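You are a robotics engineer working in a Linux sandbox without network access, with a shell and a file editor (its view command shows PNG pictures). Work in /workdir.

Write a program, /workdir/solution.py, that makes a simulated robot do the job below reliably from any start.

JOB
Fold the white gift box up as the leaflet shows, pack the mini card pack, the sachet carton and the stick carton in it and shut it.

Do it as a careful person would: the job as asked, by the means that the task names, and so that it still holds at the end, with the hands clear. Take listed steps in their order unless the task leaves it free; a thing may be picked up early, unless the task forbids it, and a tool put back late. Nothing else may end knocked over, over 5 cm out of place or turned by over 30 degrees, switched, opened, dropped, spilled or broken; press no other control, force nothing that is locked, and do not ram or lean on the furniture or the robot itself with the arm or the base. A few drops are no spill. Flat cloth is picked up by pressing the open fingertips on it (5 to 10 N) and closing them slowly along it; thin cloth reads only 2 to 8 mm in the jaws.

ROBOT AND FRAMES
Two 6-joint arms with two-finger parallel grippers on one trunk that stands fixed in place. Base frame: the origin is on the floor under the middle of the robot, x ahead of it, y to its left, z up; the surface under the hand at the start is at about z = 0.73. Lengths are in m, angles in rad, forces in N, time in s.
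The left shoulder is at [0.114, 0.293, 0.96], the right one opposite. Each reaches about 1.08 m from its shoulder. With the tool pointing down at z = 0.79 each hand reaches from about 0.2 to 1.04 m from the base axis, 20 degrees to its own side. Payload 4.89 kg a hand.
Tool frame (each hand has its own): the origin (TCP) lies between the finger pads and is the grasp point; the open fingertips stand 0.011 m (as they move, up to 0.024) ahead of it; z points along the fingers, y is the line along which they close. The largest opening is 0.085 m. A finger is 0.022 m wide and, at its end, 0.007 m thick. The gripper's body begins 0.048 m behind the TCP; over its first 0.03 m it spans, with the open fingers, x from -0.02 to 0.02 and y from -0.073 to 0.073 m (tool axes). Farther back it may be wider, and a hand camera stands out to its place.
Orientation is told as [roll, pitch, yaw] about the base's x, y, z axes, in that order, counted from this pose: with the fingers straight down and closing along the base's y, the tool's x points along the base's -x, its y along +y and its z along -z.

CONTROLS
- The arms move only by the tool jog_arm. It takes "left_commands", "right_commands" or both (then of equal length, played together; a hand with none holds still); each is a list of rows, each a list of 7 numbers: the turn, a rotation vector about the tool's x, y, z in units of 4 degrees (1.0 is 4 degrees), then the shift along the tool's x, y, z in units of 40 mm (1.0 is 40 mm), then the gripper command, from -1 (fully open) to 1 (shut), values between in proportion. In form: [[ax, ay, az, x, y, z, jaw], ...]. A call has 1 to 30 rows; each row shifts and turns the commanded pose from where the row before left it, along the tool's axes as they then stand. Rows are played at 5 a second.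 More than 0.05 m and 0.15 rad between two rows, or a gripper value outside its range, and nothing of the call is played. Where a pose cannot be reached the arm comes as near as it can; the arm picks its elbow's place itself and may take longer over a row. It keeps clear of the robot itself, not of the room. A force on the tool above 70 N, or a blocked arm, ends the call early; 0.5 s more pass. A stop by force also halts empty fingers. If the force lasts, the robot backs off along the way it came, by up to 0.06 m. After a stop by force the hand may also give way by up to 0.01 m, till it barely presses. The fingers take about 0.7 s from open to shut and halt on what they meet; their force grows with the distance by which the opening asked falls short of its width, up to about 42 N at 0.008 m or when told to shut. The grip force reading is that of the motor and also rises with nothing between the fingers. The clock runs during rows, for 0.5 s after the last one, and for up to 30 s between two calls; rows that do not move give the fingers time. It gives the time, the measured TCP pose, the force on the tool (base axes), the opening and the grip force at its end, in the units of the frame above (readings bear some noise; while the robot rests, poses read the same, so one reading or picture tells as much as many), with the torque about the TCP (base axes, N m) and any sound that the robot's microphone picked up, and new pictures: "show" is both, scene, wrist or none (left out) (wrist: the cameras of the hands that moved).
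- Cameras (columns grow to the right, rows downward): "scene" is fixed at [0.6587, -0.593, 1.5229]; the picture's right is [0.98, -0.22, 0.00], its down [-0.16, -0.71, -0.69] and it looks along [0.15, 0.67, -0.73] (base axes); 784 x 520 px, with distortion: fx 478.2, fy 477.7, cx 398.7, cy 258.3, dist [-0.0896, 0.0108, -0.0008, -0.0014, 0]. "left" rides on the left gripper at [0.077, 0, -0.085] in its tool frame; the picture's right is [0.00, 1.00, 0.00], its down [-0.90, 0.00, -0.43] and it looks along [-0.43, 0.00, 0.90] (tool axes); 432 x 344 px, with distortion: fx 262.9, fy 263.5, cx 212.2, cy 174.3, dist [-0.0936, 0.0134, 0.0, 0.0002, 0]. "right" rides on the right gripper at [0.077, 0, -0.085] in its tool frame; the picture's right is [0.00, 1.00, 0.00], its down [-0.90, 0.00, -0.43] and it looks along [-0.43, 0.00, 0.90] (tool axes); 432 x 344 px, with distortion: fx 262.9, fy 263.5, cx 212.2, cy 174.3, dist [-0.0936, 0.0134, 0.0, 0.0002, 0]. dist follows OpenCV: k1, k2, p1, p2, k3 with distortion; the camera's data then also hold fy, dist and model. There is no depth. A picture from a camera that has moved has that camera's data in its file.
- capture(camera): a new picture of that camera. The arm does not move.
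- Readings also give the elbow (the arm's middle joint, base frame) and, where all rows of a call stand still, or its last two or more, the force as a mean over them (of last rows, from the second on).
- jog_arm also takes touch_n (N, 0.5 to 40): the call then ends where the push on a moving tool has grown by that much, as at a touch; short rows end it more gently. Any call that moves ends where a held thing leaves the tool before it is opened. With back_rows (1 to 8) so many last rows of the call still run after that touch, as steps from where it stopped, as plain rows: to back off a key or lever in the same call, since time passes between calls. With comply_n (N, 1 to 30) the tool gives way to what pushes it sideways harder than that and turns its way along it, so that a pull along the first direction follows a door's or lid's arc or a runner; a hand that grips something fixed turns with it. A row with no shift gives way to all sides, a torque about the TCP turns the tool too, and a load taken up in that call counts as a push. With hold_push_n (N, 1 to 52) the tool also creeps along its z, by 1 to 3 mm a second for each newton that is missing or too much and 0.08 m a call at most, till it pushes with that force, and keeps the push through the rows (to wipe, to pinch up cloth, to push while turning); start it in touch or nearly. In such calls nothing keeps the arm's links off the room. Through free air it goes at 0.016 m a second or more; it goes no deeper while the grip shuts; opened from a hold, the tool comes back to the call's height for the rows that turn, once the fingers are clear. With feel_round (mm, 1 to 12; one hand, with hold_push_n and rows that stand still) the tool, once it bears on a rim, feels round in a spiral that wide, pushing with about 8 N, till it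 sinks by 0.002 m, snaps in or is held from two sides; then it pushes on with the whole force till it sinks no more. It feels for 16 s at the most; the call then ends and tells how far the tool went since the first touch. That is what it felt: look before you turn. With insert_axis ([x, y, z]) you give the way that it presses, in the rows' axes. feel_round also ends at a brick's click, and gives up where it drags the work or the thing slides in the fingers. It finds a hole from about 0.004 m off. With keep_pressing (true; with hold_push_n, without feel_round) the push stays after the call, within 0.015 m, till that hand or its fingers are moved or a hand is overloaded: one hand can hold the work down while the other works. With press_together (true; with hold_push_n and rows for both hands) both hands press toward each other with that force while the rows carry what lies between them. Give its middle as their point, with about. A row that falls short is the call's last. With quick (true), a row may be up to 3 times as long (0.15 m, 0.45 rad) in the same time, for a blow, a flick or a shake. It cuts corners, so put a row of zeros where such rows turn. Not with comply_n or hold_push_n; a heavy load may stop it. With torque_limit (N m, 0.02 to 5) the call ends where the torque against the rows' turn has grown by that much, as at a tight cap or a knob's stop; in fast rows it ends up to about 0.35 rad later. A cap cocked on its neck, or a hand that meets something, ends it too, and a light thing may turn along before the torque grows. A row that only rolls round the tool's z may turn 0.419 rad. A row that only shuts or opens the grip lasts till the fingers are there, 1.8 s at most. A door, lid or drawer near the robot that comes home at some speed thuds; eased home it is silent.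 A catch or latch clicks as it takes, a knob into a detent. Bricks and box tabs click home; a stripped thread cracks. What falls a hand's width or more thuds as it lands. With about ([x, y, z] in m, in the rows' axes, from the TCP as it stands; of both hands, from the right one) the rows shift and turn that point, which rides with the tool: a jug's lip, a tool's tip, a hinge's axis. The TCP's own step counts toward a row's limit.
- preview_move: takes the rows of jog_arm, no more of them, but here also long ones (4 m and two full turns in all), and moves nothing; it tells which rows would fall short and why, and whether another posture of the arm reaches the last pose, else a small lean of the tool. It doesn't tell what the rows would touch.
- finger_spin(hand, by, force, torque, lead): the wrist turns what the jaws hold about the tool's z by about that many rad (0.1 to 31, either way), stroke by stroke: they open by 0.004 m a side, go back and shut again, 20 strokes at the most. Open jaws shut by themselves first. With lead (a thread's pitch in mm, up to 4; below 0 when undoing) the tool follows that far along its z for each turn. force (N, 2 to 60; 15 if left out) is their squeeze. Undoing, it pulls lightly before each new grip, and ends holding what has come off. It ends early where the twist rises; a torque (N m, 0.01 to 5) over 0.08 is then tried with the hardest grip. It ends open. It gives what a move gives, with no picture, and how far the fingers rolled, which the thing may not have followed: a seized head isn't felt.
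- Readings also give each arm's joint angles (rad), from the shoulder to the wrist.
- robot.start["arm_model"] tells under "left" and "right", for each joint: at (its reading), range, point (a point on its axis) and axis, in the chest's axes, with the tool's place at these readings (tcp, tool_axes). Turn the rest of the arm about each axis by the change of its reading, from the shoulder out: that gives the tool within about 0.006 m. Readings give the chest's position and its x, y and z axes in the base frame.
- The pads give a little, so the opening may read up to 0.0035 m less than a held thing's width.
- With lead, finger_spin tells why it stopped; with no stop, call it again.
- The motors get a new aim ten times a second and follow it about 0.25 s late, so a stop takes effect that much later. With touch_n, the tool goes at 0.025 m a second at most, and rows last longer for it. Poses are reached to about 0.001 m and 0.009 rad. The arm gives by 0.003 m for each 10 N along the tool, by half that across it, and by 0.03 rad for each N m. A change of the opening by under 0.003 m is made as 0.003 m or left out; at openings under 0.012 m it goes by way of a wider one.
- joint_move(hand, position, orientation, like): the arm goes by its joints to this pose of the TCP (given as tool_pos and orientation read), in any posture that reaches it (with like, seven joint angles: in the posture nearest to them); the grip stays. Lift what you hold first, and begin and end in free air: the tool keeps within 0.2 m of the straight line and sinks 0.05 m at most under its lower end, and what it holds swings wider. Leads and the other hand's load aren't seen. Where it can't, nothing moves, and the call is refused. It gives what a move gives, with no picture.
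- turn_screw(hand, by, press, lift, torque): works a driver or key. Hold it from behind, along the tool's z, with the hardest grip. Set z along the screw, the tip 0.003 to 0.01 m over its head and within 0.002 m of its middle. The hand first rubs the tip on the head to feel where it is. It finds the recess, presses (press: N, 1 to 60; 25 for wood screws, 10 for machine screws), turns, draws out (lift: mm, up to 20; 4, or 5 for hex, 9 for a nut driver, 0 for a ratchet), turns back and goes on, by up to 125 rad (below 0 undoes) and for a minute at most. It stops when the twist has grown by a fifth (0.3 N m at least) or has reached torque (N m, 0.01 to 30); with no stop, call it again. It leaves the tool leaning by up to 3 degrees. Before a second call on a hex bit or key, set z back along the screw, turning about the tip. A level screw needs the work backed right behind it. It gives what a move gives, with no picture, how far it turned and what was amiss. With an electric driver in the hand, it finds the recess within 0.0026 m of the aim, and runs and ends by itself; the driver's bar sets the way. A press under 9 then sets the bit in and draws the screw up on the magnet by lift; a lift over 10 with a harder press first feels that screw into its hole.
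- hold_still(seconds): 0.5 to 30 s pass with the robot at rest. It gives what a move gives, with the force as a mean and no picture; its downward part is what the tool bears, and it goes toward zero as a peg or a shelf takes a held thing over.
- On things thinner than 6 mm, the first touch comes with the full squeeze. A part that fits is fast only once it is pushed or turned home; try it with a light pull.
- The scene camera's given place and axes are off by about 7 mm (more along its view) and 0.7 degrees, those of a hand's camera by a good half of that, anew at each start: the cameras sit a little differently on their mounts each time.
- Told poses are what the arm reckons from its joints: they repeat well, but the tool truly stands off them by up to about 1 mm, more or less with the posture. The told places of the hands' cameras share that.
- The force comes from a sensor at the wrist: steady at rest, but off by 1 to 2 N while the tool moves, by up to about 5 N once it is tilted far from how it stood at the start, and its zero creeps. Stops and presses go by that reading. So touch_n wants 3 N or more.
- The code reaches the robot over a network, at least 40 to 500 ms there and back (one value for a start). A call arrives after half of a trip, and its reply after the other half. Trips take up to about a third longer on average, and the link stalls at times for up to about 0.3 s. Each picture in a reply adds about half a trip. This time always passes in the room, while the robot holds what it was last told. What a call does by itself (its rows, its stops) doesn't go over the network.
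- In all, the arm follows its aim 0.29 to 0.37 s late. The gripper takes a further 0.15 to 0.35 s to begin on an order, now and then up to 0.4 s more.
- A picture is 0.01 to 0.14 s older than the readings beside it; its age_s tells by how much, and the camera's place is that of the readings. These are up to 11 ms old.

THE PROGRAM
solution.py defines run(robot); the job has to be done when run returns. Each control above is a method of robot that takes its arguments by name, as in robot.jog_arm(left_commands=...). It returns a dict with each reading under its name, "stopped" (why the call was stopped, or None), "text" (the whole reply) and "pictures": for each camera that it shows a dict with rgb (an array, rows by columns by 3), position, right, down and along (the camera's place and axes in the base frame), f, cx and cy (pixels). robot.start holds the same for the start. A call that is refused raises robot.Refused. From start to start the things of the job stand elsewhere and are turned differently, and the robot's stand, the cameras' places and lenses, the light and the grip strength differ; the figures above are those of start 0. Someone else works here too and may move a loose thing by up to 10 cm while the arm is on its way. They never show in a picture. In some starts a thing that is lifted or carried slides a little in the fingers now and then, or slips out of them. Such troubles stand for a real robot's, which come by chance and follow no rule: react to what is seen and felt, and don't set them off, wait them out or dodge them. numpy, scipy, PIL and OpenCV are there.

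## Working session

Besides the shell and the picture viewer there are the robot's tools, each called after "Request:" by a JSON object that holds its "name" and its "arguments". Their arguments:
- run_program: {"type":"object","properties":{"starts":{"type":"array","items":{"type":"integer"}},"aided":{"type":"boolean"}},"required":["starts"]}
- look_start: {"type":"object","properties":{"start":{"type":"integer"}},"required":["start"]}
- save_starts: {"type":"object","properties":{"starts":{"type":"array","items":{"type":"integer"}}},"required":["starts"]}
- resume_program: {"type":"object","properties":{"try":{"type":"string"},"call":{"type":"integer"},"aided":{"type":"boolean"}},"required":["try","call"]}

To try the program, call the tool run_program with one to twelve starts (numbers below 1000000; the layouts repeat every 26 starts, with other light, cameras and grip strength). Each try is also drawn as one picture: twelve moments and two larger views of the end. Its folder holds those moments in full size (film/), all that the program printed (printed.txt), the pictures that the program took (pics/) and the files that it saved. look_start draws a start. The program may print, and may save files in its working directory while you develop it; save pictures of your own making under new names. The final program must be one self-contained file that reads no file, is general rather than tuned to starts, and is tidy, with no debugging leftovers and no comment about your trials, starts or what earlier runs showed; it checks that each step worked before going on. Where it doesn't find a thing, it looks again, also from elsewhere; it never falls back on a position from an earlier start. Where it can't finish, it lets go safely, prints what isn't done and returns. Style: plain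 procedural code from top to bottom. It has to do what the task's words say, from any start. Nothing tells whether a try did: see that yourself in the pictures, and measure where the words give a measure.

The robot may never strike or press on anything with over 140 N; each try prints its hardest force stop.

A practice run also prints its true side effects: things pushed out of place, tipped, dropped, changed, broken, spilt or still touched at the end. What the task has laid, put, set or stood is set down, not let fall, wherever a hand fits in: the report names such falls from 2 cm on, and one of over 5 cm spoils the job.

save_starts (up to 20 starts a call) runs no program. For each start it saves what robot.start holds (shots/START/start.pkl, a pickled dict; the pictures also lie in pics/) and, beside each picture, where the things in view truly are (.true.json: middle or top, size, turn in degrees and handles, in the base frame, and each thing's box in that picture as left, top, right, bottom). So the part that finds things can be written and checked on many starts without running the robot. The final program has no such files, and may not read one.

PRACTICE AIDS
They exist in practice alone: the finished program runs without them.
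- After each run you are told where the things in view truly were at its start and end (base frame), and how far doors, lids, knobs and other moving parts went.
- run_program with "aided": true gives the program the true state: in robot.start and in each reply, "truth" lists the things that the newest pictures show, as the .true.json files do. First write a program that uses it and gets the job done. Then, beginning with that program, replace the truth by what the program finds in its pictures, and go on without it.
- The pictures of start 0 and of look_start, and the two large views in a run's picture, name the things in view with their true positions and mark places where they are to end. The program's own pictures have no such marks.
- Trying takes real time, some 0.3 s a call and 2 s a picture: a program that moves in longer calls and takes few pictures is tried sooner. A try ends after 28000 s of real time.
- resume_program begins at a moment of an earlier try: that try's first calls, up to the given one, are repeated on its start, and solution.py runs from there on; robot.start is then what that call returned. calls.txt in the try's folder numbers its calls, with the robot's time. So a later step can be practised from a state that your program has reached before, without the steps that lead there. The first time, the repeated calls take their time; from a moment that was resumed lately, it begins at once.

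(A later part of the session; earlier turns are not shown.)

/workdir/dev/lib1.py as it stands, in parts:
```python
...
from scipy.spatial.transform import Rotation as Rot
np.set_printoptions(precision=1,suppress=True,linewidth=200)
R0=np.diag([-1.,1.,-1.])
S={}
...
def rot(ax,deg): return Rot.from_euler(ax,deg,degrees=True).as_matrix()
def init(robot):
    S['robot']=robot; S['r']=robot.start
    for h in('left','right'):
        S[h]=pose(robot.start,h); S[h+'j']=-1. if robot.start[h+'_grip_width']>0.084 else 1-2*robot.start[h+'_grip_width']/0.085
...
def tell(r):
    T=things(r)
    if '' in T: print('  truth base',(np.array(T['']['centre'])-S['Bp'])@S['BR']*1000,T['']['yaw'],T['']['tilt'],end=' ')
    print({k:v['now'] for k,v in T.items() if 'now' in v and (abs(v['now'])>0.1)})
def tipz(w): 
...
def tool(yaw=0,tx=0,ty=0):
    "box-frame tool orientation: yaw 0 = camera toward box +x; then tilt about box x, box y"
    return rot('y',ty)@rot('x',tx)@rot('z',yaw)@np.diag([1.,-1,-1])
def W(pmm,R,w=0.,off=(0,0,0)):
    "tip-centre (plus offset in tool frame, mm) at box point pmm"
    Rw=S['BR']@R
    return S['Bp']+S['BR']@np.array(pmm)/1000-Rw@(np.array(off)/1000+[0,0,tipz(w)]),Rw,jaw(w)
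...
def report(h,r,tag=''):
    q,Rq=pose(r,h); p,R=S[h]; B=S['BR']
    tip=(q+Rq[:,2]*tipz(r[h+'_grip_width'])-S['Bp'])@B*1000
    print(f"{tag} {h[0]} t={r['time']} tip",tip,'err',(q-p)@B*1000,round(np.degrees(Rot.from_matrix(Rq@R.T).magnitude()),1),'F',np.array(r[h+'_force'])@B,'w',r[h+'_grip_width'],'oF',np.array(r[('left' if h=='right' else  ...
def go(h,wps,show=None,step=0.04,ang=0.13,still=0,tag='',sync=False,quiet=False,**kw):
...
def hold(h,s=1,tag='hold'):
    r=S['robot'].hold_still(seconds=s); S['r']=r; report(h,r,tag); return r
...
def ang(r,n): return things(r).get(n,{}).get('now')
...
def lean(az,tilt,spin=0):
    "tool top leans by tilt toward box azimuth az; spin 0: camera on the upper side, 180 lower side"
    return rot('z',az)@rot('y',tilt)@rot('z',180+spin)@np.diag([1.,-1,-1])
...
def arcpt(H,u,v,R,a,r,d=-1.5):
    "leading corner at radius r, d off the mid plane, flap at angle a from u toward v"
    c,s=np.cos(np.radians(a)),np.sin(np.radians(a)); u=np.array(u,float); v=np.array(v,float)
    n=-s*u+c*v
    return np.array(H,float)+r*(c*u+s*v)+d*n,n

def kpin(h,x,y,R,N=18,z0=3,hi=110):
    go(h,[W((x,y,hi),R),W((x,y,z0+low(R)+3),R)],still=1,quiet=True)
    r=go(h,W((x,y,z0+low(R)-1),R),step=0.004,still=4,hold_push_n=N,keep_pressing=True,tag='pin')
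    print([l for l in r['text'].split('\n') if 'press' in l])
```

Request:
{"name": "resume_program", "arguments": {"try": "012_start24", "call": 20, "aided": true}}

```text
start 24: the program ran to its end; ended at 161 s after 31 calls; force stops 0; side effects: gift box is still touched; picture: runs/014_start24/film.png
truly, at the start (base frame, m): white gift box middle [0.792, 0.102, 0.731], turned 179.0 degrees; mini card pack middle [0.895, 0.46, 0.742], turned 160.0 degrees; white gift box inside top [0.792, 0.1, 0.733], turned 179.0 degrees; sachet carton middle [0.867, 0.385, 0.742], turned 159.0 degrees; stick carton middle [0.919, 0.523, 0.742], turned 161.0 degrees; white gift box right lid wing middle [0.67, -0.117, 0.731], turned to 0.0 degrees (shut 90.0, open 0.0); white gift box right back ear middle [0.66, -0.004, 0.731], turned to 0.0 degrees (shut 90.0, open 0.0); white gift box right side middle [0.661, 0.103, 0.731], turned to 0.0 degrees (shut 90.0, open 0.0); white gift box right front ear middle [0.663, 0.211, 0.731], turned to -0.0 degrees (shut 90.0, open 0.0); white gift box lid middle [0.789, -0.115, 0.731], turned to 0.0 degrees (shut 90.0, open 0.0); white gift box back wall middle [0.79, -0.009, 0.731], turned to -0.0 degrees (shut 90.0, open 0.0); white gift box lid flap middle [0.788, -0.216, 0.731], turned to 0.0 degrees (shut 90.0, open 0.0); white gift box inner wall middle [0.794, 0.277, 0.731], turned to -0.0 degrees (shut 90.0, open 0.0); white gift box wall top middle [0.794, 0.245, 0.731], turned to -0.0 degrees (shut 90.0, open 0.0)
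truly, at the end (base frame, m): white gift box middle [0.701, -0.002, 0.731], turned -177.0 degrees; mini card pack middle [0.895, 0.46, 0.742], turned 160.0 degrees; white gift box inside top [0.701, -0.003, 0.733], turned -177.0 degrees; sachet carton middle [0.867, 0.385, 0.742], turned 159.0 degrees; stick carton middle [0.919, 0.523, 0.742], turned 161.0 degrees; white gift box left side middle [0.831, 0.006, 0.731], turned to 0.0 degrees (shut 90.0, open 0.0); white gift box front wall middle [0.694, 0.109, 0.731], turned to 0.0 degrees (shut 90.0, open 0.0); white gift box right front ear middle [0.564, 0.098, 0.732], turned to 0.0 degrees (shut 90.0, open 0.0); white gift box right side middle [0.57, -0.009, 0.732], turned to 0.1 degrees (shut 90.0, open 0.0); white gift box wall top middle [0.692, 0.141, 0.732], turned to -0.0 degrees (shut 90.0, open 0.0); white gift box left back ear middle [0.838, -0.101, 0.732], turned to 0.2 degrees (shut 90.0, open 0.0); white gift box inner wall middle [0.69, 0.173, 0.732], turned to -0.0 degrees (shut 90.0, open 0.0); white gift box left front ear middle [0.825, 0.114, 0.732], turned to 0.0 degrees (shut 90.0, open 0.0); white gift box back wall middle [0.707, -0.112, 0.731], turned to 0.0 degrees (shut 90.0, open 0.0); white gift box right back ear middle [0.577, -0.117, 0.732], turned to 0.1 degrees (shut 90.0, open 0.0); white gift box lid middle [0.714, -0.217, 0.732], turned to -0.0 degrees (shut 90.0, open 0.0)
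truly, parts that move: white gift box right lid wing turns from 90 (shut) to 0 (open) degrees: 0 at the start, 0 to 0.1 on the way, 0.1 at the end; white gift box right back ear turns from 90 (shut) to 0 (open) degrees: 0 at the start, 0 to 0.2 on the way, 0.1 at the end; white gift box right side turns from 90 (shut) to 0 (open) degrees: 0 at the start, 0 to 0.1 on the way, 0.1 at the end; white gift box right front ear turns from 90 (shut) to 0 (open) degrees: -0 at the start, -0 to -0 on the way, 0 at the end; white gift box lid turns from 90 (shut) to 0 (open) degrees: 0 at the start, 0 to 0 on the way, -0 at the end; white gift box back wall turns from 90 (shut) to 0 (open) degrees: -0 at the start, -0 to -0 on the way, 0 at the end; white gift box lid flap turns from 90 (shut) to 0 (open) degrees: 0 at the start, 0 to 0 on the way, 0 at the end; white gift box inner wall turns from 90 (shut) to 0 (open) degrees: -0 at the start, -0 to -0 on the way, -0 at the end
  1.7  1. ] -177.0 0 {'left back ear': 0.2, 'right back ear': 0.2}
 r t=73.8 tip [-144.2   20.4   31.4] err [0.3 0.4 1.2] 0.3 F [0.3 0.1 0. ] w 0.0 oF [ 3.1 -1.4 17.8]  
  truth base [-2.9  1.7  1. ] -177.0 0 {'left back ear': 0.2, 'right back ear': 0.2}
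 r t=78.0 tip [-86.2  19.3  43.5] err [ 0.4 -0.6  1.5] 0.3 F [-0.2  0.2 -0.1] w 0.0 oF [ 3.2 -1.5 18. ]  
  truth base [-2.9  1.7  1. ] -177.0 0 {'left back ear': 0.2}
 r t=80.9 tip [-144.5   20.3   32. ] err [-0.   0.4  1.8] 0.3 F [0.5 0.2 0.1] w 0.0 oF [ 3.4 -1.2 18.1]  
  truth base [-2.9  1.7  1. ] -177.0 0 {'left back ear': 0.2}
 r t=84.9 tip [-86.7  20.4  44. ] err [-0.1  0.4  2. ] 0.3 F [-0.  -0.2  0.1] w 0.0 oF [ 3.2 -1.7 18. ]  
  truth base [-2.9  1.7  1. ] -177.0 0 {'left back ear': 0.2}
hold r t=95.6 tip [-86.8  20.4  43.9] err [-0.2  0.4  1.9] 0.3 F [-0.  -0.1  0. ] w 0.0 oF [ 3.  -1.2 17.9]  
 r t=98.5 tip [-144.4   19.8   31.8] err [ 0.2 -0.2  1.6] 0.3 F [ 0.5 -0.  -0.1] w 0.0 oF [ 2.9 -1.1 18. ]  
  truth base [-2.9  1.7  1. ] -177.0 0 {'left back ear': 0.2}
 r t=102.5 tip [-87.1  20.1  43.2] err [-0.5  0.2  1.2] 0.3 F [ 0.2 -0.1 -0.2] w 0.0 oF [ 4.4 -2.7 18.2]  
  truth base [-2.9  1.7  1. ] -177.0 0 {'left back ear': 0.2}
hold r t=133.1 tip [-87.1  20.1  43.1] err [-0.5  0.2  1.1] 0.3 F [-0.1 -0.3  0.2] w 0.0 oF [ 3.2 -1.5 17.8]  
 r t=136.0 tip [-144.3   20.    32. ] err [0.2 0.  1.8] 0.3 F [0.4 0.7 0.2] w 0.0 oF [ 3.2 -1.  17.5]  
  truth base [-3.9  1.7  1. ] -177.0 0 {'left back ear': 0.2}
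 r t=140.4 tip [-80.6  20.1  38.8] err [-0.7  0.2  1.3] 0.3 F [-0.1  0.3  0. ] w 0.0 oF [ 3.4 -0.6 19.4]  
  truth base [-3.9  1.7  1. ] -177.0 0 {'left back ear': 0.2}
 r t=143.6 tip [-144.4   20.    31.5] err [0.1 0.1 1.3] 0.3 F [0.6 0.2 0.1] w 0.0 oF [ 3.8 -0.1 19.3]  
  truth base [-3.9  1.7  1. ] -177.0 0 {'left back ear': 0.2}
 r t=148.2 tip [-77.4  19.9  36.3] err [-0.5 -0.   1.4] 0.3 F [ 0.1  0.1 -0.1] w 0.0 oF [ 3.4 -0.3 19.6]  
  truth base [-3.8  2.7  1. ] -177.0 0 {'left back ear': 0.2}
 r t=151.3 tip [-142.    19.8   34.8] err [-0.1 -0.2  1.6] 0.3 F [0.4 0.4 0.2] w 0.0 oF [ 3.3  0.1 19.7]  
  truth base [-3.8  2.7  1. ] -177.0 0 {'left back ear': 0.2}
 r t=156.1 tip [-74.3  19.5  33.1] err [-0.2 -0.4  1.1] 0.3 F [-0.  -0.2  0.4] w 0.0 oF [ 3.   0.  19.6]  
  truth base [-3.8  2.7  1. ] -177.0 0 {'left back ear': 0.2}
 r t=159.5 tip [-144.8   19.4   31.3] err [-0.3 -0.5  1.1] 0.3 F [ 0.4 -0.1 -0.1] w 0.0 oF [ 3.   0.  19.6]  
  truth base [-3.8  2.7  1. ] -177.0 0 {'left back ear': 0.2}
```

```bash
cd /workdir; dev/last 140 | head -24
```

```text
pin l t=52.8 tip [ 38.1 -43.3   8.2] err [-1.7  1.7  1.1] 0.4 F [ 4.8 -2.8 18.1] w 0.0 oF [0.2 0.3 0.2]  
['left_still pressing with: 18']
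 r t=61.4 tip [-113.2   19.8   48.6] err [-0.1 -0.2  1.2] 0.3 F [-0.2 -0.1  0. ] w 0.0 oF [ 4.4 -2.4 18.3]  
  truth base [-2.9  1.7  1. ] -177.0 0 {'left back ear': 0.2, 'right back ear': 0.2}
 r t=63.9 tip [-86.4  19.8  42.9] err [ 0.2 -0.2  0.9] 0.3 F [0.  0.1 0.1] w 0.0 oF [ 4.1 -2.3 18.1]  
  truth base [-2.9  1.7  1. ] -177.0 0 {'left back ear': 0.2, 'right back ear': 0.2}
 r t=66.9 tip [-144.1   20.    31.5] err [0.4 0.  1.3] 0.3 F [0.7 0.2 0. ] w 0.0 oF [ 4.  -1.8 18.2]  
  truth base [-2.9  1.7  1. ] -177.0 0 {'left back ear': 0.2, 'right back ear': 0.2}
 r t=70.9 tip [-86.5  19.9  43.8] err [ 0.1 -0.1  1.8] 0.3 F [ 0.2 -0.1 -0.1] w 0.0 oF [ 3.6 -1.9 17.9]  
  truth base [-2.9  1.7  1. ] -177.0 0 {'left back ear': 0.2, 'right back ear': 0.2}
 r t=73.8 tip [-144.2   20.4   31.4] err [0.3 0.4 1.2] 0.3 F [0.3 0.1 0. ] w 0.0 oF [ 3.1 -1.4 17.8]  
  truth base [-2.9  1.7  1. ] -177.0 0 {'left back ear': 0.2, 'right back ear': 0.2}
 r t=78.0 tip [-86.2  19.3  43.5] err [ 0.4 -0.6  1.5] 0.3 F [-0.2  0.2 -0.1] w 0.0 oF [ 3.2 -1.5 18. ]  
  truth base [-2.9  1.7  1. ] -177.0 0 {'left back ear': 0.2}
 r t=80.9 tip [-144.5   20.3   32. ] err [-0.   0.4  1.8] 0.3 F [0.5 0.2 0.1] w 0.0 oF [ 3.4 -1.2 18.1]  
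  truth base [-2.9  1.7  1. ] -177.0 0 {'left back ear': 0.2}
 r t=84.9 tip [-86.7  20.4  44. ] err [-0.1  0.4  2. ] 0.3 F [-0.  -0.2  0.1] w 0.0 oF [ 3.2 -1.7 18. ]  
  truth base [-2.9  1.7  1. ] -177.0 0 {'left back ear': 0.2}
hold r t=95.6 tip [-86.8  20.4  43.9] err [-0.2  0.4  1.9] 0.3 F [-0.  -0.1  0. ] w 0.0 oF [ 3.  -1.2 17.9]  
 r t=98.5 tip [-144.4   19.8   31.8] err [ 0.2 -0.2  1.6] 0.3 F [ 0.5 -0.  -0.1] w 0.0 oF [ 2.9 -1.1 18. ]  
  truth base [-2.9  1.7  1. ] -177.0 0 {'left back ear': 0.2}
 r t=102.5 tip [-87.1  20.1  43.2] err [-0.5  0.2  1.2] 0.3 F [ 0.2 -0.1 -0.2] w 0.0 oF [ 4.4 -2.7 18.2]  
  truth base [-2.9  1.7  1. ] -177.0 0 {'left back ear': 0.2}
hold r t=133.1 tip [-87.1  20.1  43.1] err [-0.5  0.2  1.1] 0.3 F [-0.1 -0.3  0.2] w 0.0 oF [ 3.2 -1.5 17.8]  
```

```bash
cd /workdir; python - <<'E'
s=open('dev/lib1.py').read()
s=s.replace("np.set_printoptions(precision=1","import builtins\nLOG=open('log.txt','w')\ndef print(*a,**k): builtins.print(*a,**k,file=LOG,flush=True)\nnp.set_printoptions(precision=1")
s=s.replace("    print({k:v['now'] for k,v in T.items() if 'now' in v and (abs(v['now'])>0.1)})","    print(' '.join(''.join(w[0] for w in k.split())+':'+str(v['now']) for k,v in T.items() if 'now' in v and (abs(v['now'])>0.6)))")
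s=s.replace("print('  truth base',(np.array(T['']['centre'])-S['Bp'])@S['BR']*1000,T['']['yaw'],T['']['tilt'],end=' ')","print('   B',np.round((np.array(T['']['centre'])-S['Bp'])@S['BR']*1000),T['']['yaw'],T['']['tilt'],end=' ')")
a=s.index("    print(f\"{tag} {h[0]} t="); b=s.index("def go(")
s=s[:a]+"""    print(f"{tag} {h[0]} t={r['time']:.0f}",tip,'e',(q-p)@B*1000,'F',np.array(r[h+'_force'])@B,'w',round(r[h+'_grip_width']*1000,1),(r['stopped'] or '')[:60],*[l for l in r['text'].split('\\n') if 'sound' in l or 'heard' in l])\n"""+s[b:]
s=s.replace("    print([l for l in r['text'].split('\\n') if 'press' in l])\n","")
open('dev/lib1.py','w').write(s)
E
cat > dev/last <<'E'
cd /workdir; d=$(ls -d runs/* | tail -1); cat $d/log.txt | sed 's/  */ /g; s/\[ /[/g; s/ \]/]/g' | cut -c1-${1:-170}
E
cat dev/lib1.py > solution.py; cat >> solution.py <<'E'
def run(robot):
    init(robot)
    S['BR']=rot('z',-176.5); S['Bp']=np.array([0.697,0.0005,0.73])
    R=tool(90,0,2); H=(-101.5,20,1.5); u=(-1,0,0); z=(0,0,1); off=(0,7,0)
    go('right',[W((-100,120,150),R),W((-166,20,60),R,0,off),W((-166,20,5),R,0,off)],still=1,quiet=True)
    kpin('left',40,-45,lean(-45,30))
    go('right',W((-166,20,-2.5),R,0,off),step=0.004,still=2)
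    go('right',W((-155,20,-2.5),R,0,off),step=0.002,still=2)
    def P(a,r,d=-1.2): return W(arcpt(H,u,z,R,a,r,d)[0],R,0,off)
    r=go('right',[P(a,54-a*0.06) for a in range(2,22,2)]+[P(a,53,-1.5-(a-20)*0.15) for a in range(24,44,4)]+[P(a,46,-3) for a in range(44,92,4)],still=2,show='wrist')
    if (ang(r,'left side') or 0)<40: return
    def cyc(top,t):
        go('right',[P(a,46) for a in range(85,top+1,5)],still=1,show='wrist')
        if t: hold('right',t)
        go('right',[P(a,46) for a in range(top,39,-10)],still=2,show='wrist')
        go('right',[P(a,46) for a in range(50,85,10)],quiet=True)
    cyc(120,0); cyc(120,0); cyc(120,0); cyc(120,10); cyc(120,30); cyc(130,0); cyc(135,0); cyc(140,0)
E
```

```text
(no output)
```

Request:
{"name": "resume_program", "arguments": {"try": "012_start24", "call": 20, "aided": true}}

```text
start 24: the program ran to its end; ended at 163 s after 32 calls; force stops 0; side effects: gift box is still touched; gift box left side is still touched; picture: runs/015_start24/film.png
truly, at the start (base frame, m): white gift box middle [0.792, 0.102, 0.731], turned 179.0 degrees; mini card pack middle [0.895, 0.46, 0.742], turned 160.0 degrees; white gift box inside top [0.792, 0.1, 0.733], turned 179.0 degrees; sachet carton middle [0.867, 0.385, 0.742], turned 159.0 degrees; stick carton middle [0.919, 0.523, 0.742], turned 161.0 degrees; white gift box right lid wing middle [0.67, -0.117, 0.731], turned to 0.0 degrees (shut 90.0, open 0.0); white gift box right back ear middle [0.66, -0.004, 0.731], turned to 0.0 degrees (shut 90.0, open 0.0); white gift box right side middle [0.661, 0.103, 0.731], turned to 0.0 degrees (shut 90.0, open 0.0); white gift box right front ear middle [0.663, 0.211, 0.731], turned to -0.0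 degrees (shut 90.0, open 0.0); white gift box lid middle [0.789, -0.115, 0.731], turned to 0.0 degrees (shut 90.0, open 0.0); white gift box back wall middle [0.79, -0.009, 0.731], turned to -0.0 degrees (shut 90.0, open 0.0); white gift box lid flap middle [0.788, -0.216, 0.731], turned to 0.0 degrees (shut 90.0, open 0.0); white gift box inner wall middle [0.794, 0.277, 0.731], turned to -0.0 degrees (shut 90.0, open 0.0); white gift box wall top middle [0.794, 0.245, 0.731], turned to -0.0 degrees (shut 90.0, open 0.0)
truly, at the end (base frame, m): white gift box middle [0.699, -0.002, 0.731], turned -177.0 degrees; mini card pack middle [0.895, 0.46, 0.742], turned 160.0 degrees; white gift box inside top [0.699, -0.004, 0.733], turned -177.0 degrees; sachet carton middle [0.867, 0.385, 0.742], turned 159.0 degrees; stick carton middle [0.919, 0.523, 0.742], turned 161.0 degrees; white gift box left side middle [0.801, 0.003, 0.761], turned to 89.7 degrees (shut 90.0, open 0.0); white gift box front wall middle [0.694, 0.108, 0.732], turned to 0.1 degrees (shut 90.0, open 0.0); white gift box right front ear middle [0.564, 0.099, 0.732], turned to 0.0 degrees (shut 90.0, open 0.0); white gift box left back ear middle [0.807, -0.105, 0.76], turned to -1.1 degrees (shut 90.0, open 0.0); white gift box right side middle [0.569, -0.009, 0.732], turned to 0.1 degrees (shut 90.0, open 0.0); white gift box wall top middle [0.692, 0.141, 0.732], turned to -0.0 degrees (shut 90.0, open 0.0); white gift box left front ear middle [0.796, 0.11, 0.76], turned to -1.1 degrees (shut 90.0, open 0.0); white gift box inner wall middle [0.691, 0.173, 0.732], turned to -0.0 degrees (shut 90.0, open 0.0); white gift box back wall middle [0.705, -0.113, 0.732], turned to 0.0 degrees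 (shut 90.0, open 0.0); white gift box right back ear middle [0.574, -0.116, 0.732], turned to 0.2 degrees (shut 90.0, open 0.0); white gift box lid middle [0.71, -0.218, 0.732], turned to -0.0 degrees (shut 90.0, open 0.0)
truly, parts that move: white gift box right lid wing turns from 90 (shut) to 0 (open) degrees: 0 at the start, 0 to 0.1 on the way, 0.1 at the end; white gift box right back ear turns from 90 (shut) to 0 (open) degrees: 0 at the start, 0 to 0.2 on the way, 0.2 at the end; white gift box right side turns from 90 (shut) to 0 (open) degrees: 0 at the start, 0 to 0.1 on the way, 0.1 at the end; white gift box right front ear turns from 90 (shut) to 0 (open) degrees: -0 at the start, -0 to -0 on the way, 0 at the end; white gift box lid turns from 90 (shut) to 0 (open) degrees: 0 at the start, 0 to 0 on the way, -0 at the end; white gift box back wall turns from 90 (shut) to 0 (open) degrees: -0 at the start, -0 to 0.1 on the way, 0 at the end; white gift box lid flap turns from 90 (shut) to 0 (open) degrees: 0 at the start, 0 to 0 on the way, 0 at the end; white gift box inner wall turns from 90 (shut) to 0 (open) degrees: -0 at the start, -0 to -0 on the way, -0 at the end
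```

```bash
cd /workdir; dev/last
```

```text
pin l t=53 [37.5 -42.7 8.4] e [-2.4 2.1 1.3] F [4. -0.4 18.4] w 0.0 
 r t=54 [-172.9 19.7 -0.2] e [0.1 -0.2 2.1] F [1.1 -1.2 2.7] w 0.0 
 r t=56 [-166.4 21.9 0.2] e [-4. 1.9 2.5] F [-11.3 1.9 0.3] w 0.0 
 r t=63 [-116.5 21.3 56.8] e [-3.1 1.4 9.2] F [-5.5 3.1 13.6] w 0.0 
 B [-1. 3. 1.] -177.0 0 ls:79.9
 r t=65 [-87.1 19.8 48.7] e [-0.5 -0.1 6.5] F [1.9 1.6 9.7] w 0.0 
 B [-1. 3. 1.] -177.0 0 ls:115.6
 r t=68 [-149.5 20.9 40.7] e [-4.5 1. 10.3] F [-10.4 1.3 13.7] w 0.0 
 B [-1. 3. 1.] -177.0 0 ls:49.8
 r t=72 [-86.8 19.9 48.5] e [-0.2 -0. 6.3] F [2.3 2.3 11.3] w 0.0 
 B [-1. 3. 1.] -177.0 0 ls:115.6
 r t=75 [-149.5 20.7 40.8] e [-4.6 0.8 10.4] F [-10.2 0.7 13.7] w 0.0 
 B [-1. 3. 1.] -177.0 0 ls:50.1
 r t=79 [-86.9 20. 48.5] e [-0.2 0.1 6.3] F [2.3 2. 10.3] w 0.0 
 B [-1. 3. 1.] -177.0 0 ls:115.6
 r t=82 [-149.5 20.9 41.1] e [-4.5 1. 10.7] F [-10.5 0.8 14.1] w 0.0 
 B [-1. 3. 1.] -177.0 0 ls:50.3
 r t=86 [-86.9 19.9 48.4] e [-0.3 -0. 6.2] F [2. 1.6 10.6] w 0.0 
 B [-1. 3. 1.] -177.0 0 ls:115.8
hold r t=97 [-86.8 19.9 48.2] e [-0.2 -0. 6.] F [2.4 1.5 10.2] w 0.0 
 r t=100 [-149.7 20.8 40.9] e [-4.8 0.9 10.5] F [-9.6 1.5 13.9] w 0.0 
 B [-2. 3. 1.] -177.0 0 ls:50.4
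 r t=104 [-86.9 20.1 48.5] e [-0.2 0.2 6.3] F [2.1 2.1 9.6] w 0.0 
 B [-2. 3. 1.] -177.0 0 ls:116.2
hold r t=135 [-86.8 19.8 48.1] e [-0.2 -0.1 5.9] F [2.2 1.1 9.] w 0.0 
 r t=138 [-149.3 20.6 41.7] e [-4.4 0.7 11.3] F [-10.9 0.7 15.8] w 0.0 
 B [-2. 3. 1.] -177.0 0 ls:51.7
 r t=142 [-79.3 19.9 42.9] e [0.6 -0.1 5.1] F [3. 0.2 8.4] w 0.0 
 B [-2. 3. 1.] -177.0 0 ls:126.6
 r t=145 [-149.5 20.6 41.4] e [-4.6 0.7 11.] F [-10.1 -0.1 14.9] w 0.0 
 B [-2. 3. 1.] -177.0 0 ls:52.4
 r t=150 [-76.4 19.6 39.9] e [0.4 -0.4 4.8] F [3.3 0.2 7.4] w 0.0 
 B [-2. 3. 1.] -177.0 0 ls:131.3
 r t=153 [-141.7 20.2 34.8] e [0.2 0.2 1.4] F [0.3 0.1 0.1] w 0.0 
 B [-2. 3. 1.] -177.0 0 ls:74.0
 r t=158 [-76.1 19.8 34.] e [-1.9 -0.1 1.8] F [-4.2 0.3 1.8] w 0.0 
 B [-2. 3. 1.] -177.0 0 ls:136.4 lbe:-3.3 lfe:-3.3
 r t=162 [-145.1 20.2 31.2] e [-0.6 0.2 0.8] F [0.4 0.3 0.2] w 0.0 
 B [-2. 3. 1.] -177.0 0 ls:77.0 lbe:-1.1 lfe:-1.1
```

```bash
cd /workdir
python -c "
import pickle,numpy as np
np.set_printoptions(precision=3,suppress=True)
for s in (24,1):
  d=pickle.load(open(f'shots/{s}/start.pkl','rb'))
  for h in ('left','right'):
    m=d['arm_model'][h]
    print(s,h,d[h+'_joint angles'],d[h+'_tool_pos'],d[h+'_orientation'])
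    if s==24:
      for j in m['joints']: print('  ',j)
      print({k:v for k,v in m.items() if k!='joints'})
print([k for k in d])
"
```

```text
24 left [-0.286, -0.063, 0.0, 1.909, 1.847, 1.571, -0.29] [0.5303, 0.4188, 1.0354] [0.0, 0.0, -0.003]Traceback (most recent call last):
  File "<string>", line 10, in <module>
    for j in m['joints']: print('  ',j)
             ~^^^^^^^^^^
KeyError: 'joints'
```

```bash
cd /workdir; python -c "
import pickle,numpy as np
np.set_printoptions(precision=3,suppress=True)
d=pickle.load(open(f'shots/24/start.pkl','rb'))
for h in ('left','right'):
    m=d['arm_model'][h]
    for k,v in m.items(): print(h,k,v)
for s in range(26):
  d=pickle.load(open(f'shots/{s}/start.pkl','rb'))
  print(s,np.round(d['left_tool_pos'],2),np.round(d['right_tool_pos'],2),np.round(d['right_joint angles'][-1],2),np.round(d['left_joint angles'][-1],2),d['chest position'],end=' | ' if s%2==0 else '\n')
print([k for k in d])
"
```

```text
left at [-0.28658, -0.06301, 0.0, 1.90922, 1.84656, 1.57115, -0.28938]
left range [[-2.96706, 2.96706], [-1.65806, 1.95477], [0.0, 0.0], [0.03491, 2.86234], [-1.15192, 4.76475], [-2.96706, 2.96706], [-3.05433, 3.05433]]
left point [[0.06, 0.42, 0.0], [0.099, 0.2876, 0.0], [0.099, 0.2876, 0.0], [0.0363, 0.4057, 0.4242], [0.3982, 0.5123, 0.3175], [0.4341, 0.3905, 0.3175], [0.53, 0.4188, 0.2176]]
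left axis [[0.0, 0.0, -1.0], [-0.2826, 0.9592, 0.0], [0.0, 0.0, 0.0], [-0.2826, 0.9592, 0.0], [0.2826, -0.9592, 0.0], [0.9592, 0.2826, 0.0003], [-0.0002, -0.0005, 1.0]]
left slides [False, False, False, False, False, False, False]
left tcp [0.53, 0.4189, 0.0755]
left tool_axes [[-1.0, 0.0028, -0.0002], [0.0028, 1.0, 0.0005], [0.0002, 0.0005, -1.0]]
right at [0.38973, 0.25447, 0.0, 1.51809, 1.7736, 1.57027, 0.39043]
right range [[-2.96706, 2.96706], [-1.65806, 1.95477], [0.0, 0.0], [0.03491, 2.86234], [-1.15192, 4.76475], [-2.96706, 2.96706], [-3.05433, 3.05433]]
right point [[0.06, -0.42, 0.0], [0.0076, -0.2924, 0.0], [0.0076, -0.2924, 0.0], [0.1563, -0.3729, 0.4113], [0.5116, -0.227, 0.3327], [0.4633, -0.1095, 0.3327], [0.5559, -0.0714, 0.2328]]
right axis [[0.0, 0.0, 1.0], [-0.38, 0.925, 0.0], [0.0, 0.0, 0.0], [-0.38, 0.925, 0.0], [0.38, -0.925, 0.0], [-0.925, -0.38, -0.001], [0.0007, 0.0009, -1.0]]
right slides [False, False, False, False, False, False, False]
right tcp [0.556, -0.0713, 0.0908]
right tool_axes [[-1.0, 0.0007, -0.0007], [0.0007, 1.0, 0.0009], [0.0007, 0.0009, -1.0]]
0 [0.44 0.44 1.  ] [ 0.56 -0.03  1.05] 0.45 -0.4 [-0.0, -0.0002, 0.9599] | 1 [ 0.47 -0.08  1.06] [ 0.48 -0.61  1.04] -0.73 0.67 [-0.0, -0.0, 0.9599]
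2 [0.65 0.03 0.97] [ 0.57 -0.45  1.07] -0.32 0.39 [0.0, 0.0, 0.96] | 3 [0.56 0.07 1.05] [ 0.61 -0.51  1.04] -0.4 0.39 [0.0, -0.0001, 0.96]
4 [0.65 0.05 0.99] [ 0.52 -0.46  0.98] -0.38 0.37 [-0.0002, 0.0001, 0.9599] | 5 [0.62 0.43 1.02] [ 0.55 -0.1   0.98] 0.35 -0.27 [-0.0001, 0.0001, 0.96]
6 [0.54 0.35 1.02] [ 0.56 -0.05  1.  ] 0.42 -0.13 [0.0002, -0.0, 0.9599] | 7 [0.49 0.44 1.04] [ 0.55 -0.11  1.01] 0.33 -0.37 [-0.0001, -0.0, 0.96]
8 [0.5  0.33 0.98] [ 0.55 -0.09  1.03] 0.37 -0.1 [-0.0001, 0.0001, 0.96] | 9 [0.56 0.07 1.04] [ 0.53 -0.42  1.  ] -0.28 0.39 [-0.0002, 0.0001, 0.9601]
10 [0.62 0.41 1.  ] [ 0.55 -0.1   1.05] 0.36 -0.22 [0.0002, 0.0, 0.9601] | 11 [0.49 0.42 1.  ] [ 0.56 -0.07  1.06] 0.39 -0.32 [0.0001, 0.0001, 0.96]
12 [0.49 0.42 0.98] [ 0.64 -0.09  0.97] 0.32 -0.31 [-0.0, 0.0001, 0.96] | 13 [0.53 0.38 1.01] [ 0.61 -0.12  1.04] 0.28 -0.2 [-0.0001, -0.0, 0.96]
14 [0.42 0.53 1.03] [0.56 0.02 1.05] 0.52 -0.68 [0.0, 0.0, 0.9599] | 15 [0.44 0.35 1.05] [ 0.64 -0.09  0.97] 0.32 -0.17 [0.0, -0.0001, 0.96]
16 [0.58 0.49 1.03] [0.56 0.04 1.04] 0.55 -0.39 [-0.0, -0.0001, 0.9599] | 17 [0.48 0.43 0.96] [ 0.6  -0.12  1.  ] 0.3 -0.36 [0.0001, -0.0002, 0.9599]
18 [0.61 0.42 0.98] [ 0.56 -0.06  1.05] 0.41 -0.24 [0.0001, -0.0, 0.9601] | 19 [0.47 0.45 0.99] [ 0.62 -0.1   0.98] 0.31 -0.4 [-0.0, -0.0, 0.96]
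20 [ 0.56 -0.02  1.01] [ 0.51 -0.63  0.96] -0.71 0.52 [0.0002, 0.0001, 0.9602] | 21 [0.52 0.35 0.96] [ 0.64 -0.08  1.02] 0.34 -0.14 [-0.0002, -0.0, 0.9599]
22 [0.55 0.11 1.02] [ 0.59 -0.35  0.97] -0.12 0.33 [-0.0, -0.0002, 0.9599] | 23 [0.54 0.44 1.01] [ 0.63 -0.09  0.97] 0.32 -0.32 [-0.0, 0.0001, 0.96]
24 [0.53 0.42 1.04] [ 0.56 -0.07  1.05] 0.39 -0.29 [0.0, 0.0001, 0.9599] | 25 [0.64 0.4  1.03] [ 0.59 -0.15  0.99] 0.24 -0.2 [0.0001, 0.0, 0.96]
['stopped', 'text', 'time', 'left_tool_pos', 'left_orientation', 'left_force', 'left_torque', 'left_grip_width', 'left_grip_force', 'left_joint angles', 'left_elbow', 'right_tool_pos', 'right_orientation', 'right_force', 'right_torque', 'right_grip_width', 'right_grip_force', 'right_joint angles', 'right_elbow', 'chest position', 'chest axes', 'pictures', 'arm_model']
```

```bash
cd /workdir; cat > dev/kin.py <<'E'
import numpy as np
from scipy.spatial.transform import Rotation as Rot
LO=np.array([-2.967,-1.658,0.035,-1.152,-2.967,-3.054]); HI=np.array([2.967,1.955,2.862,4.765,2.967,3.054])
M=np.diag([1.,-1,1])
def Rz(a): c,s=np.cos(a),np.sin(a); return np.array([[c,-s,0],[s,c,0],[0,0,1.]])
def Ry(a): c,s=np.cos(a),np.sin(a); return np.array([[c,0,s],[0,1,0],[-s,0,c]])
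def Rx(a): c,s=np.cos(a),np.sin(a); return np.array([[1.,0,0],[0,c,-s],[0,s,c]])
B=np.array([0.06,-0.42,0.96])
def chain(q):
    "right arm"
    A=Rz(q[0]); y=A[:,1]
    el=B+A@Ry(q[1])@[0,0,0.425]; w1=el+A@Ry(q[1]+q[2])@[0,0,0.392]+0.007*y
    w2=w1+0.127*y; C=A@Ry(q[1]+q[2]-q[3]); w3=w2+0.1*C[:,0]
    R=C@Rx(np.pi/2-q[4])@Rz(-q[5])@np.diag([-1.,1,-1])
    return y,el,w1,w2,w3,R
def fk(h,q):
    *_,w3,R=chain(q); p=w3+0.242*R[:,2]
    return (p,R) if h=='right' else (M@p,M@R@M)
def ik(h,p,R,q0=None):
    "returns joints, elbow stretch (max .817)"
    if h=='left': p,R=M@p,M@R@M
    w3=p-0.242*R[:,2]; d=w3-B; rho=np.hypot(d[0],d[1])
    q1=np.arctan2(d[1],d[0])-np.arcsin(min(1,0.134/rho)); A=Rz(q1)
    z=A.T@R[:,2]; q5=np.arccos(np.clip(-z[1],-1,1))
    pit=np.arctan2(-z[0],-z[2]); C=A@Ry(pit)
    T=(C@Rx(np.pi/2-q5)).T@R@np.diag([-1.,1,-1]); q6=-np.arctan2(T[1,0],T[0,0])
    w=A.T@(w3-0.1*C[:,0]-B); L=np.hypot(w[0],w[2])
    q3=np.arccos(np.clip((L*L-0.425**2-0.392**2)/(2*0.425*0.392),-1,1))
    q2=np.arctan2(w[0],w[2])-np.arctan2(0.392*np.sin(q3),0.425+0.392*np.cos(q3))
    q4=(q2+q3-pit+1.3)%(2*np.pi)-1.3
    q=np.array([q1,q2,q3,q4,q5,q6])
    if q0 is not None: q[5]=q0[5]+(q6-q0[5]+np.pi)%(2*np.pi)-np.pi
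    return q,L
def caps(h,q,w=0.):
    y,el,w1,w2,w3,R=chain(q); x,yy,z=R.T; p=w3+0.242*z; a=(w3-w2)/0.1; s=0.025+w*0.33
    c={'upper':(B+0.138*y,el+0.138*y,0.055),'elbow':(el+0.02*y,el+0.14*y,0.058),'fore':(el+0.007*y,w1,0.04),'w1':(w1-0.02*y,w1+0.12*y,0.04),
       'w2':(w2-0.01*a,w2+0.11*a,0.04),'w3':(w3-0.02*z,p-0.10*z,0.04),'cam':(p-0.10*z+0.04*x,p-0.10*z+0.085*x,0.022),'link':(p-0.06*z-s*yy,p-0.06*z+s*yy,0.02),'fing':(p-0.04*z,p+0.012*z,0.012+w*0.4)}
    return c if h=='right' else {k:(M@a,M@b,r) for k,(a,b,r) in c.items()}
T=np.linspace(0,1,9)[:,None]
def segd(a,b):
    P=a[0]+T*(a[1]-a[0]); d=b[1]-b[0]; t=np.clip((P-b[0])@d/(d@d),0,1)
    return np.linalg.norm(P-b[0]-t[:,None]*d,axis=1).min()-a[2]-b[2]
def clear(ql,qr,wl=0,wr=0):
    a,b=caps('left',ql,wl),caps('right',qr,wr)
    return min((segd(a[i],b[j]),i+'-'+j) for i in a for j in b)
def own(h,q,w=0):
    c=caps(h,q,w)
    return min((segd(c[i],c[j]),i+'-'+j) for i in('cam','link','w3') for j in('upper','fore'))
if __name__=='__main__':
    import pickle
    np.set_printoptions(precision=3,suppress=True)
    for s in(24,1):
        d=pickle.load(open(f'shots/{s}/start.pkl','rb'))
        for h in('left','right'):
            q=np.delete(d[h+'_joint angles'],2); p,R=fk(h,q)
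            print(p-d[h+'_tool_pos'],R.round(2).tolist(),ik(h,p,R)[0]-q)
E
python dev/kin.py; python - <<'E'
import sys; sys.path.insert(0,'/workdir/dev')
from kin import *
import glob,json
np.set_printoptions(precision=3,suppress=True)
p=np.array([0.6,-0.3,0.8]);R=Rot.from_euler('xyz',[.3,.2,.5]).as_matrix()@np.diag([-1.,1,-1])
for h in('left','right'):
    q,L=ik(h,p,R); a,b=fk(h,q); print(q,L,a-p,abs(b-R).max())
E
```

```text
[-0. -0.  0.] [[-1.0, 0.0, 0.0], [0.0, 1.0, 0.0], [-0.0, 0.0, -1.0]] [ 0.  0.  0.  0. -0.  0.]
[ 0. -0. -0.] [[-1.0, 0.0, 0.0], [0.0, 1.0, -0.0], [-0.0, -0.0, -1.0]] [-0.  0.  0.  0. -0. -0.]
[-0. -0. -0.] [[-1.0, 0.0, -0.0], [-0.0, 1.0, 0.0], [0.0, 0.0, -1.0]] [ 0. -0.  0.  0. -0. -0.]
[-0.    -0.001  0.   ] [[-1.0, 0.0, 0.0], [0.0, 1.0, -0.0], [-0.0, -0.0, -1.0]] [ 0.     0.     0.     0.    -0.004  0.   ]
[0.754 1.456 0.    1.108 1.659 1.203] 0.8805430106299124 [-0.017  0.074 -0.007] 0.15323465457616964
[-0.09   0.546  1.764  1.979  1.711 -0.565] 0.5199940998831853 [-0.006 -0.068  0.   ] 0.27899170880787394
```

```bash
cd /workdir; sed -i 's/q5=np.arccos(np.clip(-z\[1\],-1,1))/q5=np.arccos(np.clip(z[1],-1,1))/' dev/kin.py; cat > dev/poses.py <<'E'
import sys; sys.path.insert(0,'/workdir/dev')
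from kin import *
def rot(a,d): return Rot.from_euler(a,d,degrees=True).as_matrix()
D=np.diag([1.,-1,-1])
def T(yaw,az=0,tilt=0):
    "camera toward box azimuth yaw; top then leans by tilt toward azimuth az"
    return rot('z',az)@rot('y',tilt)@rot('z',yaw-az)@D
G=[(0.68,-0.12,160),(0.68,-0.12,180),(0.70,-0.12,200),(0.50,-0.53,118),(0.50,-0.53,135),(0.48,-0.53,155)]
def chk(name,l,r,G=G,wl=0,wr=0):
    out=[]
    for x,y,yaw in G:
        Bm=rot('z',yaw); q={};L={}
        for h,(p,R) in(('left',l),('right',r)):
            if callable(R):
                d=Bm.T@(np.array([0.06,0.42 if h=='left' else -0.42,0])-[x,y,0]); R=R(np.degrees(np.arctan2(d[1],d[0])))
            Rw=Bm@R; q[h],L[h]=ik(h,np.array([x,y,0.73])+Bm@np.array(p)/1000-0.024*Rw[:,2],Rw)
        c=clear(q['left'],q['right'],wl,wr)
        bad=''.join('!' for h in q if (q[h]<LO+.05).any() or (q[h]>HI-.05).any())
        out.append(f"{L['left']*1000:.0f}/{np.degrees(q['left'][5]):4.0f} {L['right']*1000:.0f}/{np.degrees(q['right'][5]):4.0f} {c[0]*1000:3.0f}{c[1] if c[0]<0.045 else ''}{bad}")
    print(f'{name:8s}','|'.join(out))
if __name__=='__main__':
    pin=lambda t:(lambda az:T(az+180,az,t))
    pin0=lambda t:(lambda az:T(az,az,t))
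    chk('far0',((40,-45,8),pin(35)),((-175,30,0),T(90)))
    chk('far1',((40,-45,8),pin(35)),((-78,30,33),T(90)))
    chk('far1',((40,-45,8),pin0(35)),((-78,30,33),T(90)))
    chk('near1',((72,-30,33),T(180,0,45)),((-30,30,3),T(90)))
    chk('ffear',((40,-45,8),pin(35)),((-115,-125,45),T(180)))
    chk('ffear',((40,-45,8),pin(35)),((-80,-40,45),T(180)))
    chk('ffear',((20,-175,8),pin(35)),((-80,-40,45),T(180)))
    chk('nbear',((20,-175,8),pin(35)),((80,40,45),T(180)))
    chk('nfear',((80,-40,45),T(180,0,30)),((-30,30,3),T(90)))
    chk('frlift',((0,-210,3),T(180,0,30)),((0,40,3),T(180)))
    chk('frend',((30,-78,20),T(180,0,30)),((0,60,3),T(180,90,15)))
E
python dev/poses.py
```

```text
far0     523/ 168 692/ -64 139|516/ 169 730/ -80 117|533/ 171 770/ -97 102|762/ 170 454/ -71 129|751/ 171 486/ -83 114|736/ 172 490/ -98 101
far1     523/ 168 617/ -61  79|516/ 169 640/ -79  79|533/ 171 675/ -97  79|762/ 170 377/ -67  79|751/ 171 397/ -82  79|736/ 172 395/-100  79
far1     523/ -12 617/ -61 125|516/ -11 640/ -79 125|533/  -9 675/ -97 124|762/ -10 377/ -67 117|751/  -9 397/ -82 125|736/  -8 395/-100 124
near1    491/-170 578/ -59  81|534/-147 592/ -78  60|610/-122 624/ -98  39cam-w2|708/ 174 335/ -65  79!|716/-169 348/ -81  57|748/-147 342/-101  14w2-upper
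ffear    523/ 168 752/-143 106|516/ 169 743/-159 105|533/ 171 734/-176  70!|762/ 170 515/-145 105|751/ 171 510/-157 104|736/ 172 470/-173  96!
ffear    523/ 168 667/-146  60|516/ 169 671/-164  60|533/ 171 684/ 178  59!|762/ 170 429/-150  60|751/ 171 434/-164  60|736/ 172 411/ 178  60!
ffear    512/ 157 667/-146 108|455/ 158 671/-164 108|430/ 161 684/ 178 108!|790/ 163 429/-150 107|738/ 163 434/-164 108|673/ 164 411/ 178 108!
nbear    512/ 157 497/-144 151|455/ 158 491/-167 160|430/ 161 516/ 170 160|790/ 163 260/-148 135|738/ 163 252/-170 151|673/ 164 237/ 164 160
nfear    508/-170 578/ -59  59|539/-145 592/ -78  53|607/-121 624/ -98  31cam-w2|735/ 173 335/ -65  59!|736/-168 348/ -81  51|757/-144 342/-101  18w2-upper
frlift   541/ 176 548/-148 165!|487/-162 560/-169 165|482/-136 593/ 171 149|829/ 164 305/-154 164!|767/-179 316/-172 165!|705/-157 310/ 167 144
frend    542/-173 489/-155  92!|546/-150 530/-176  92!|588/-126 596/ 163  92|786/ 171 244/-166  92|770/-171 282/ 175  92!|765/-148 312/ 154  60
```

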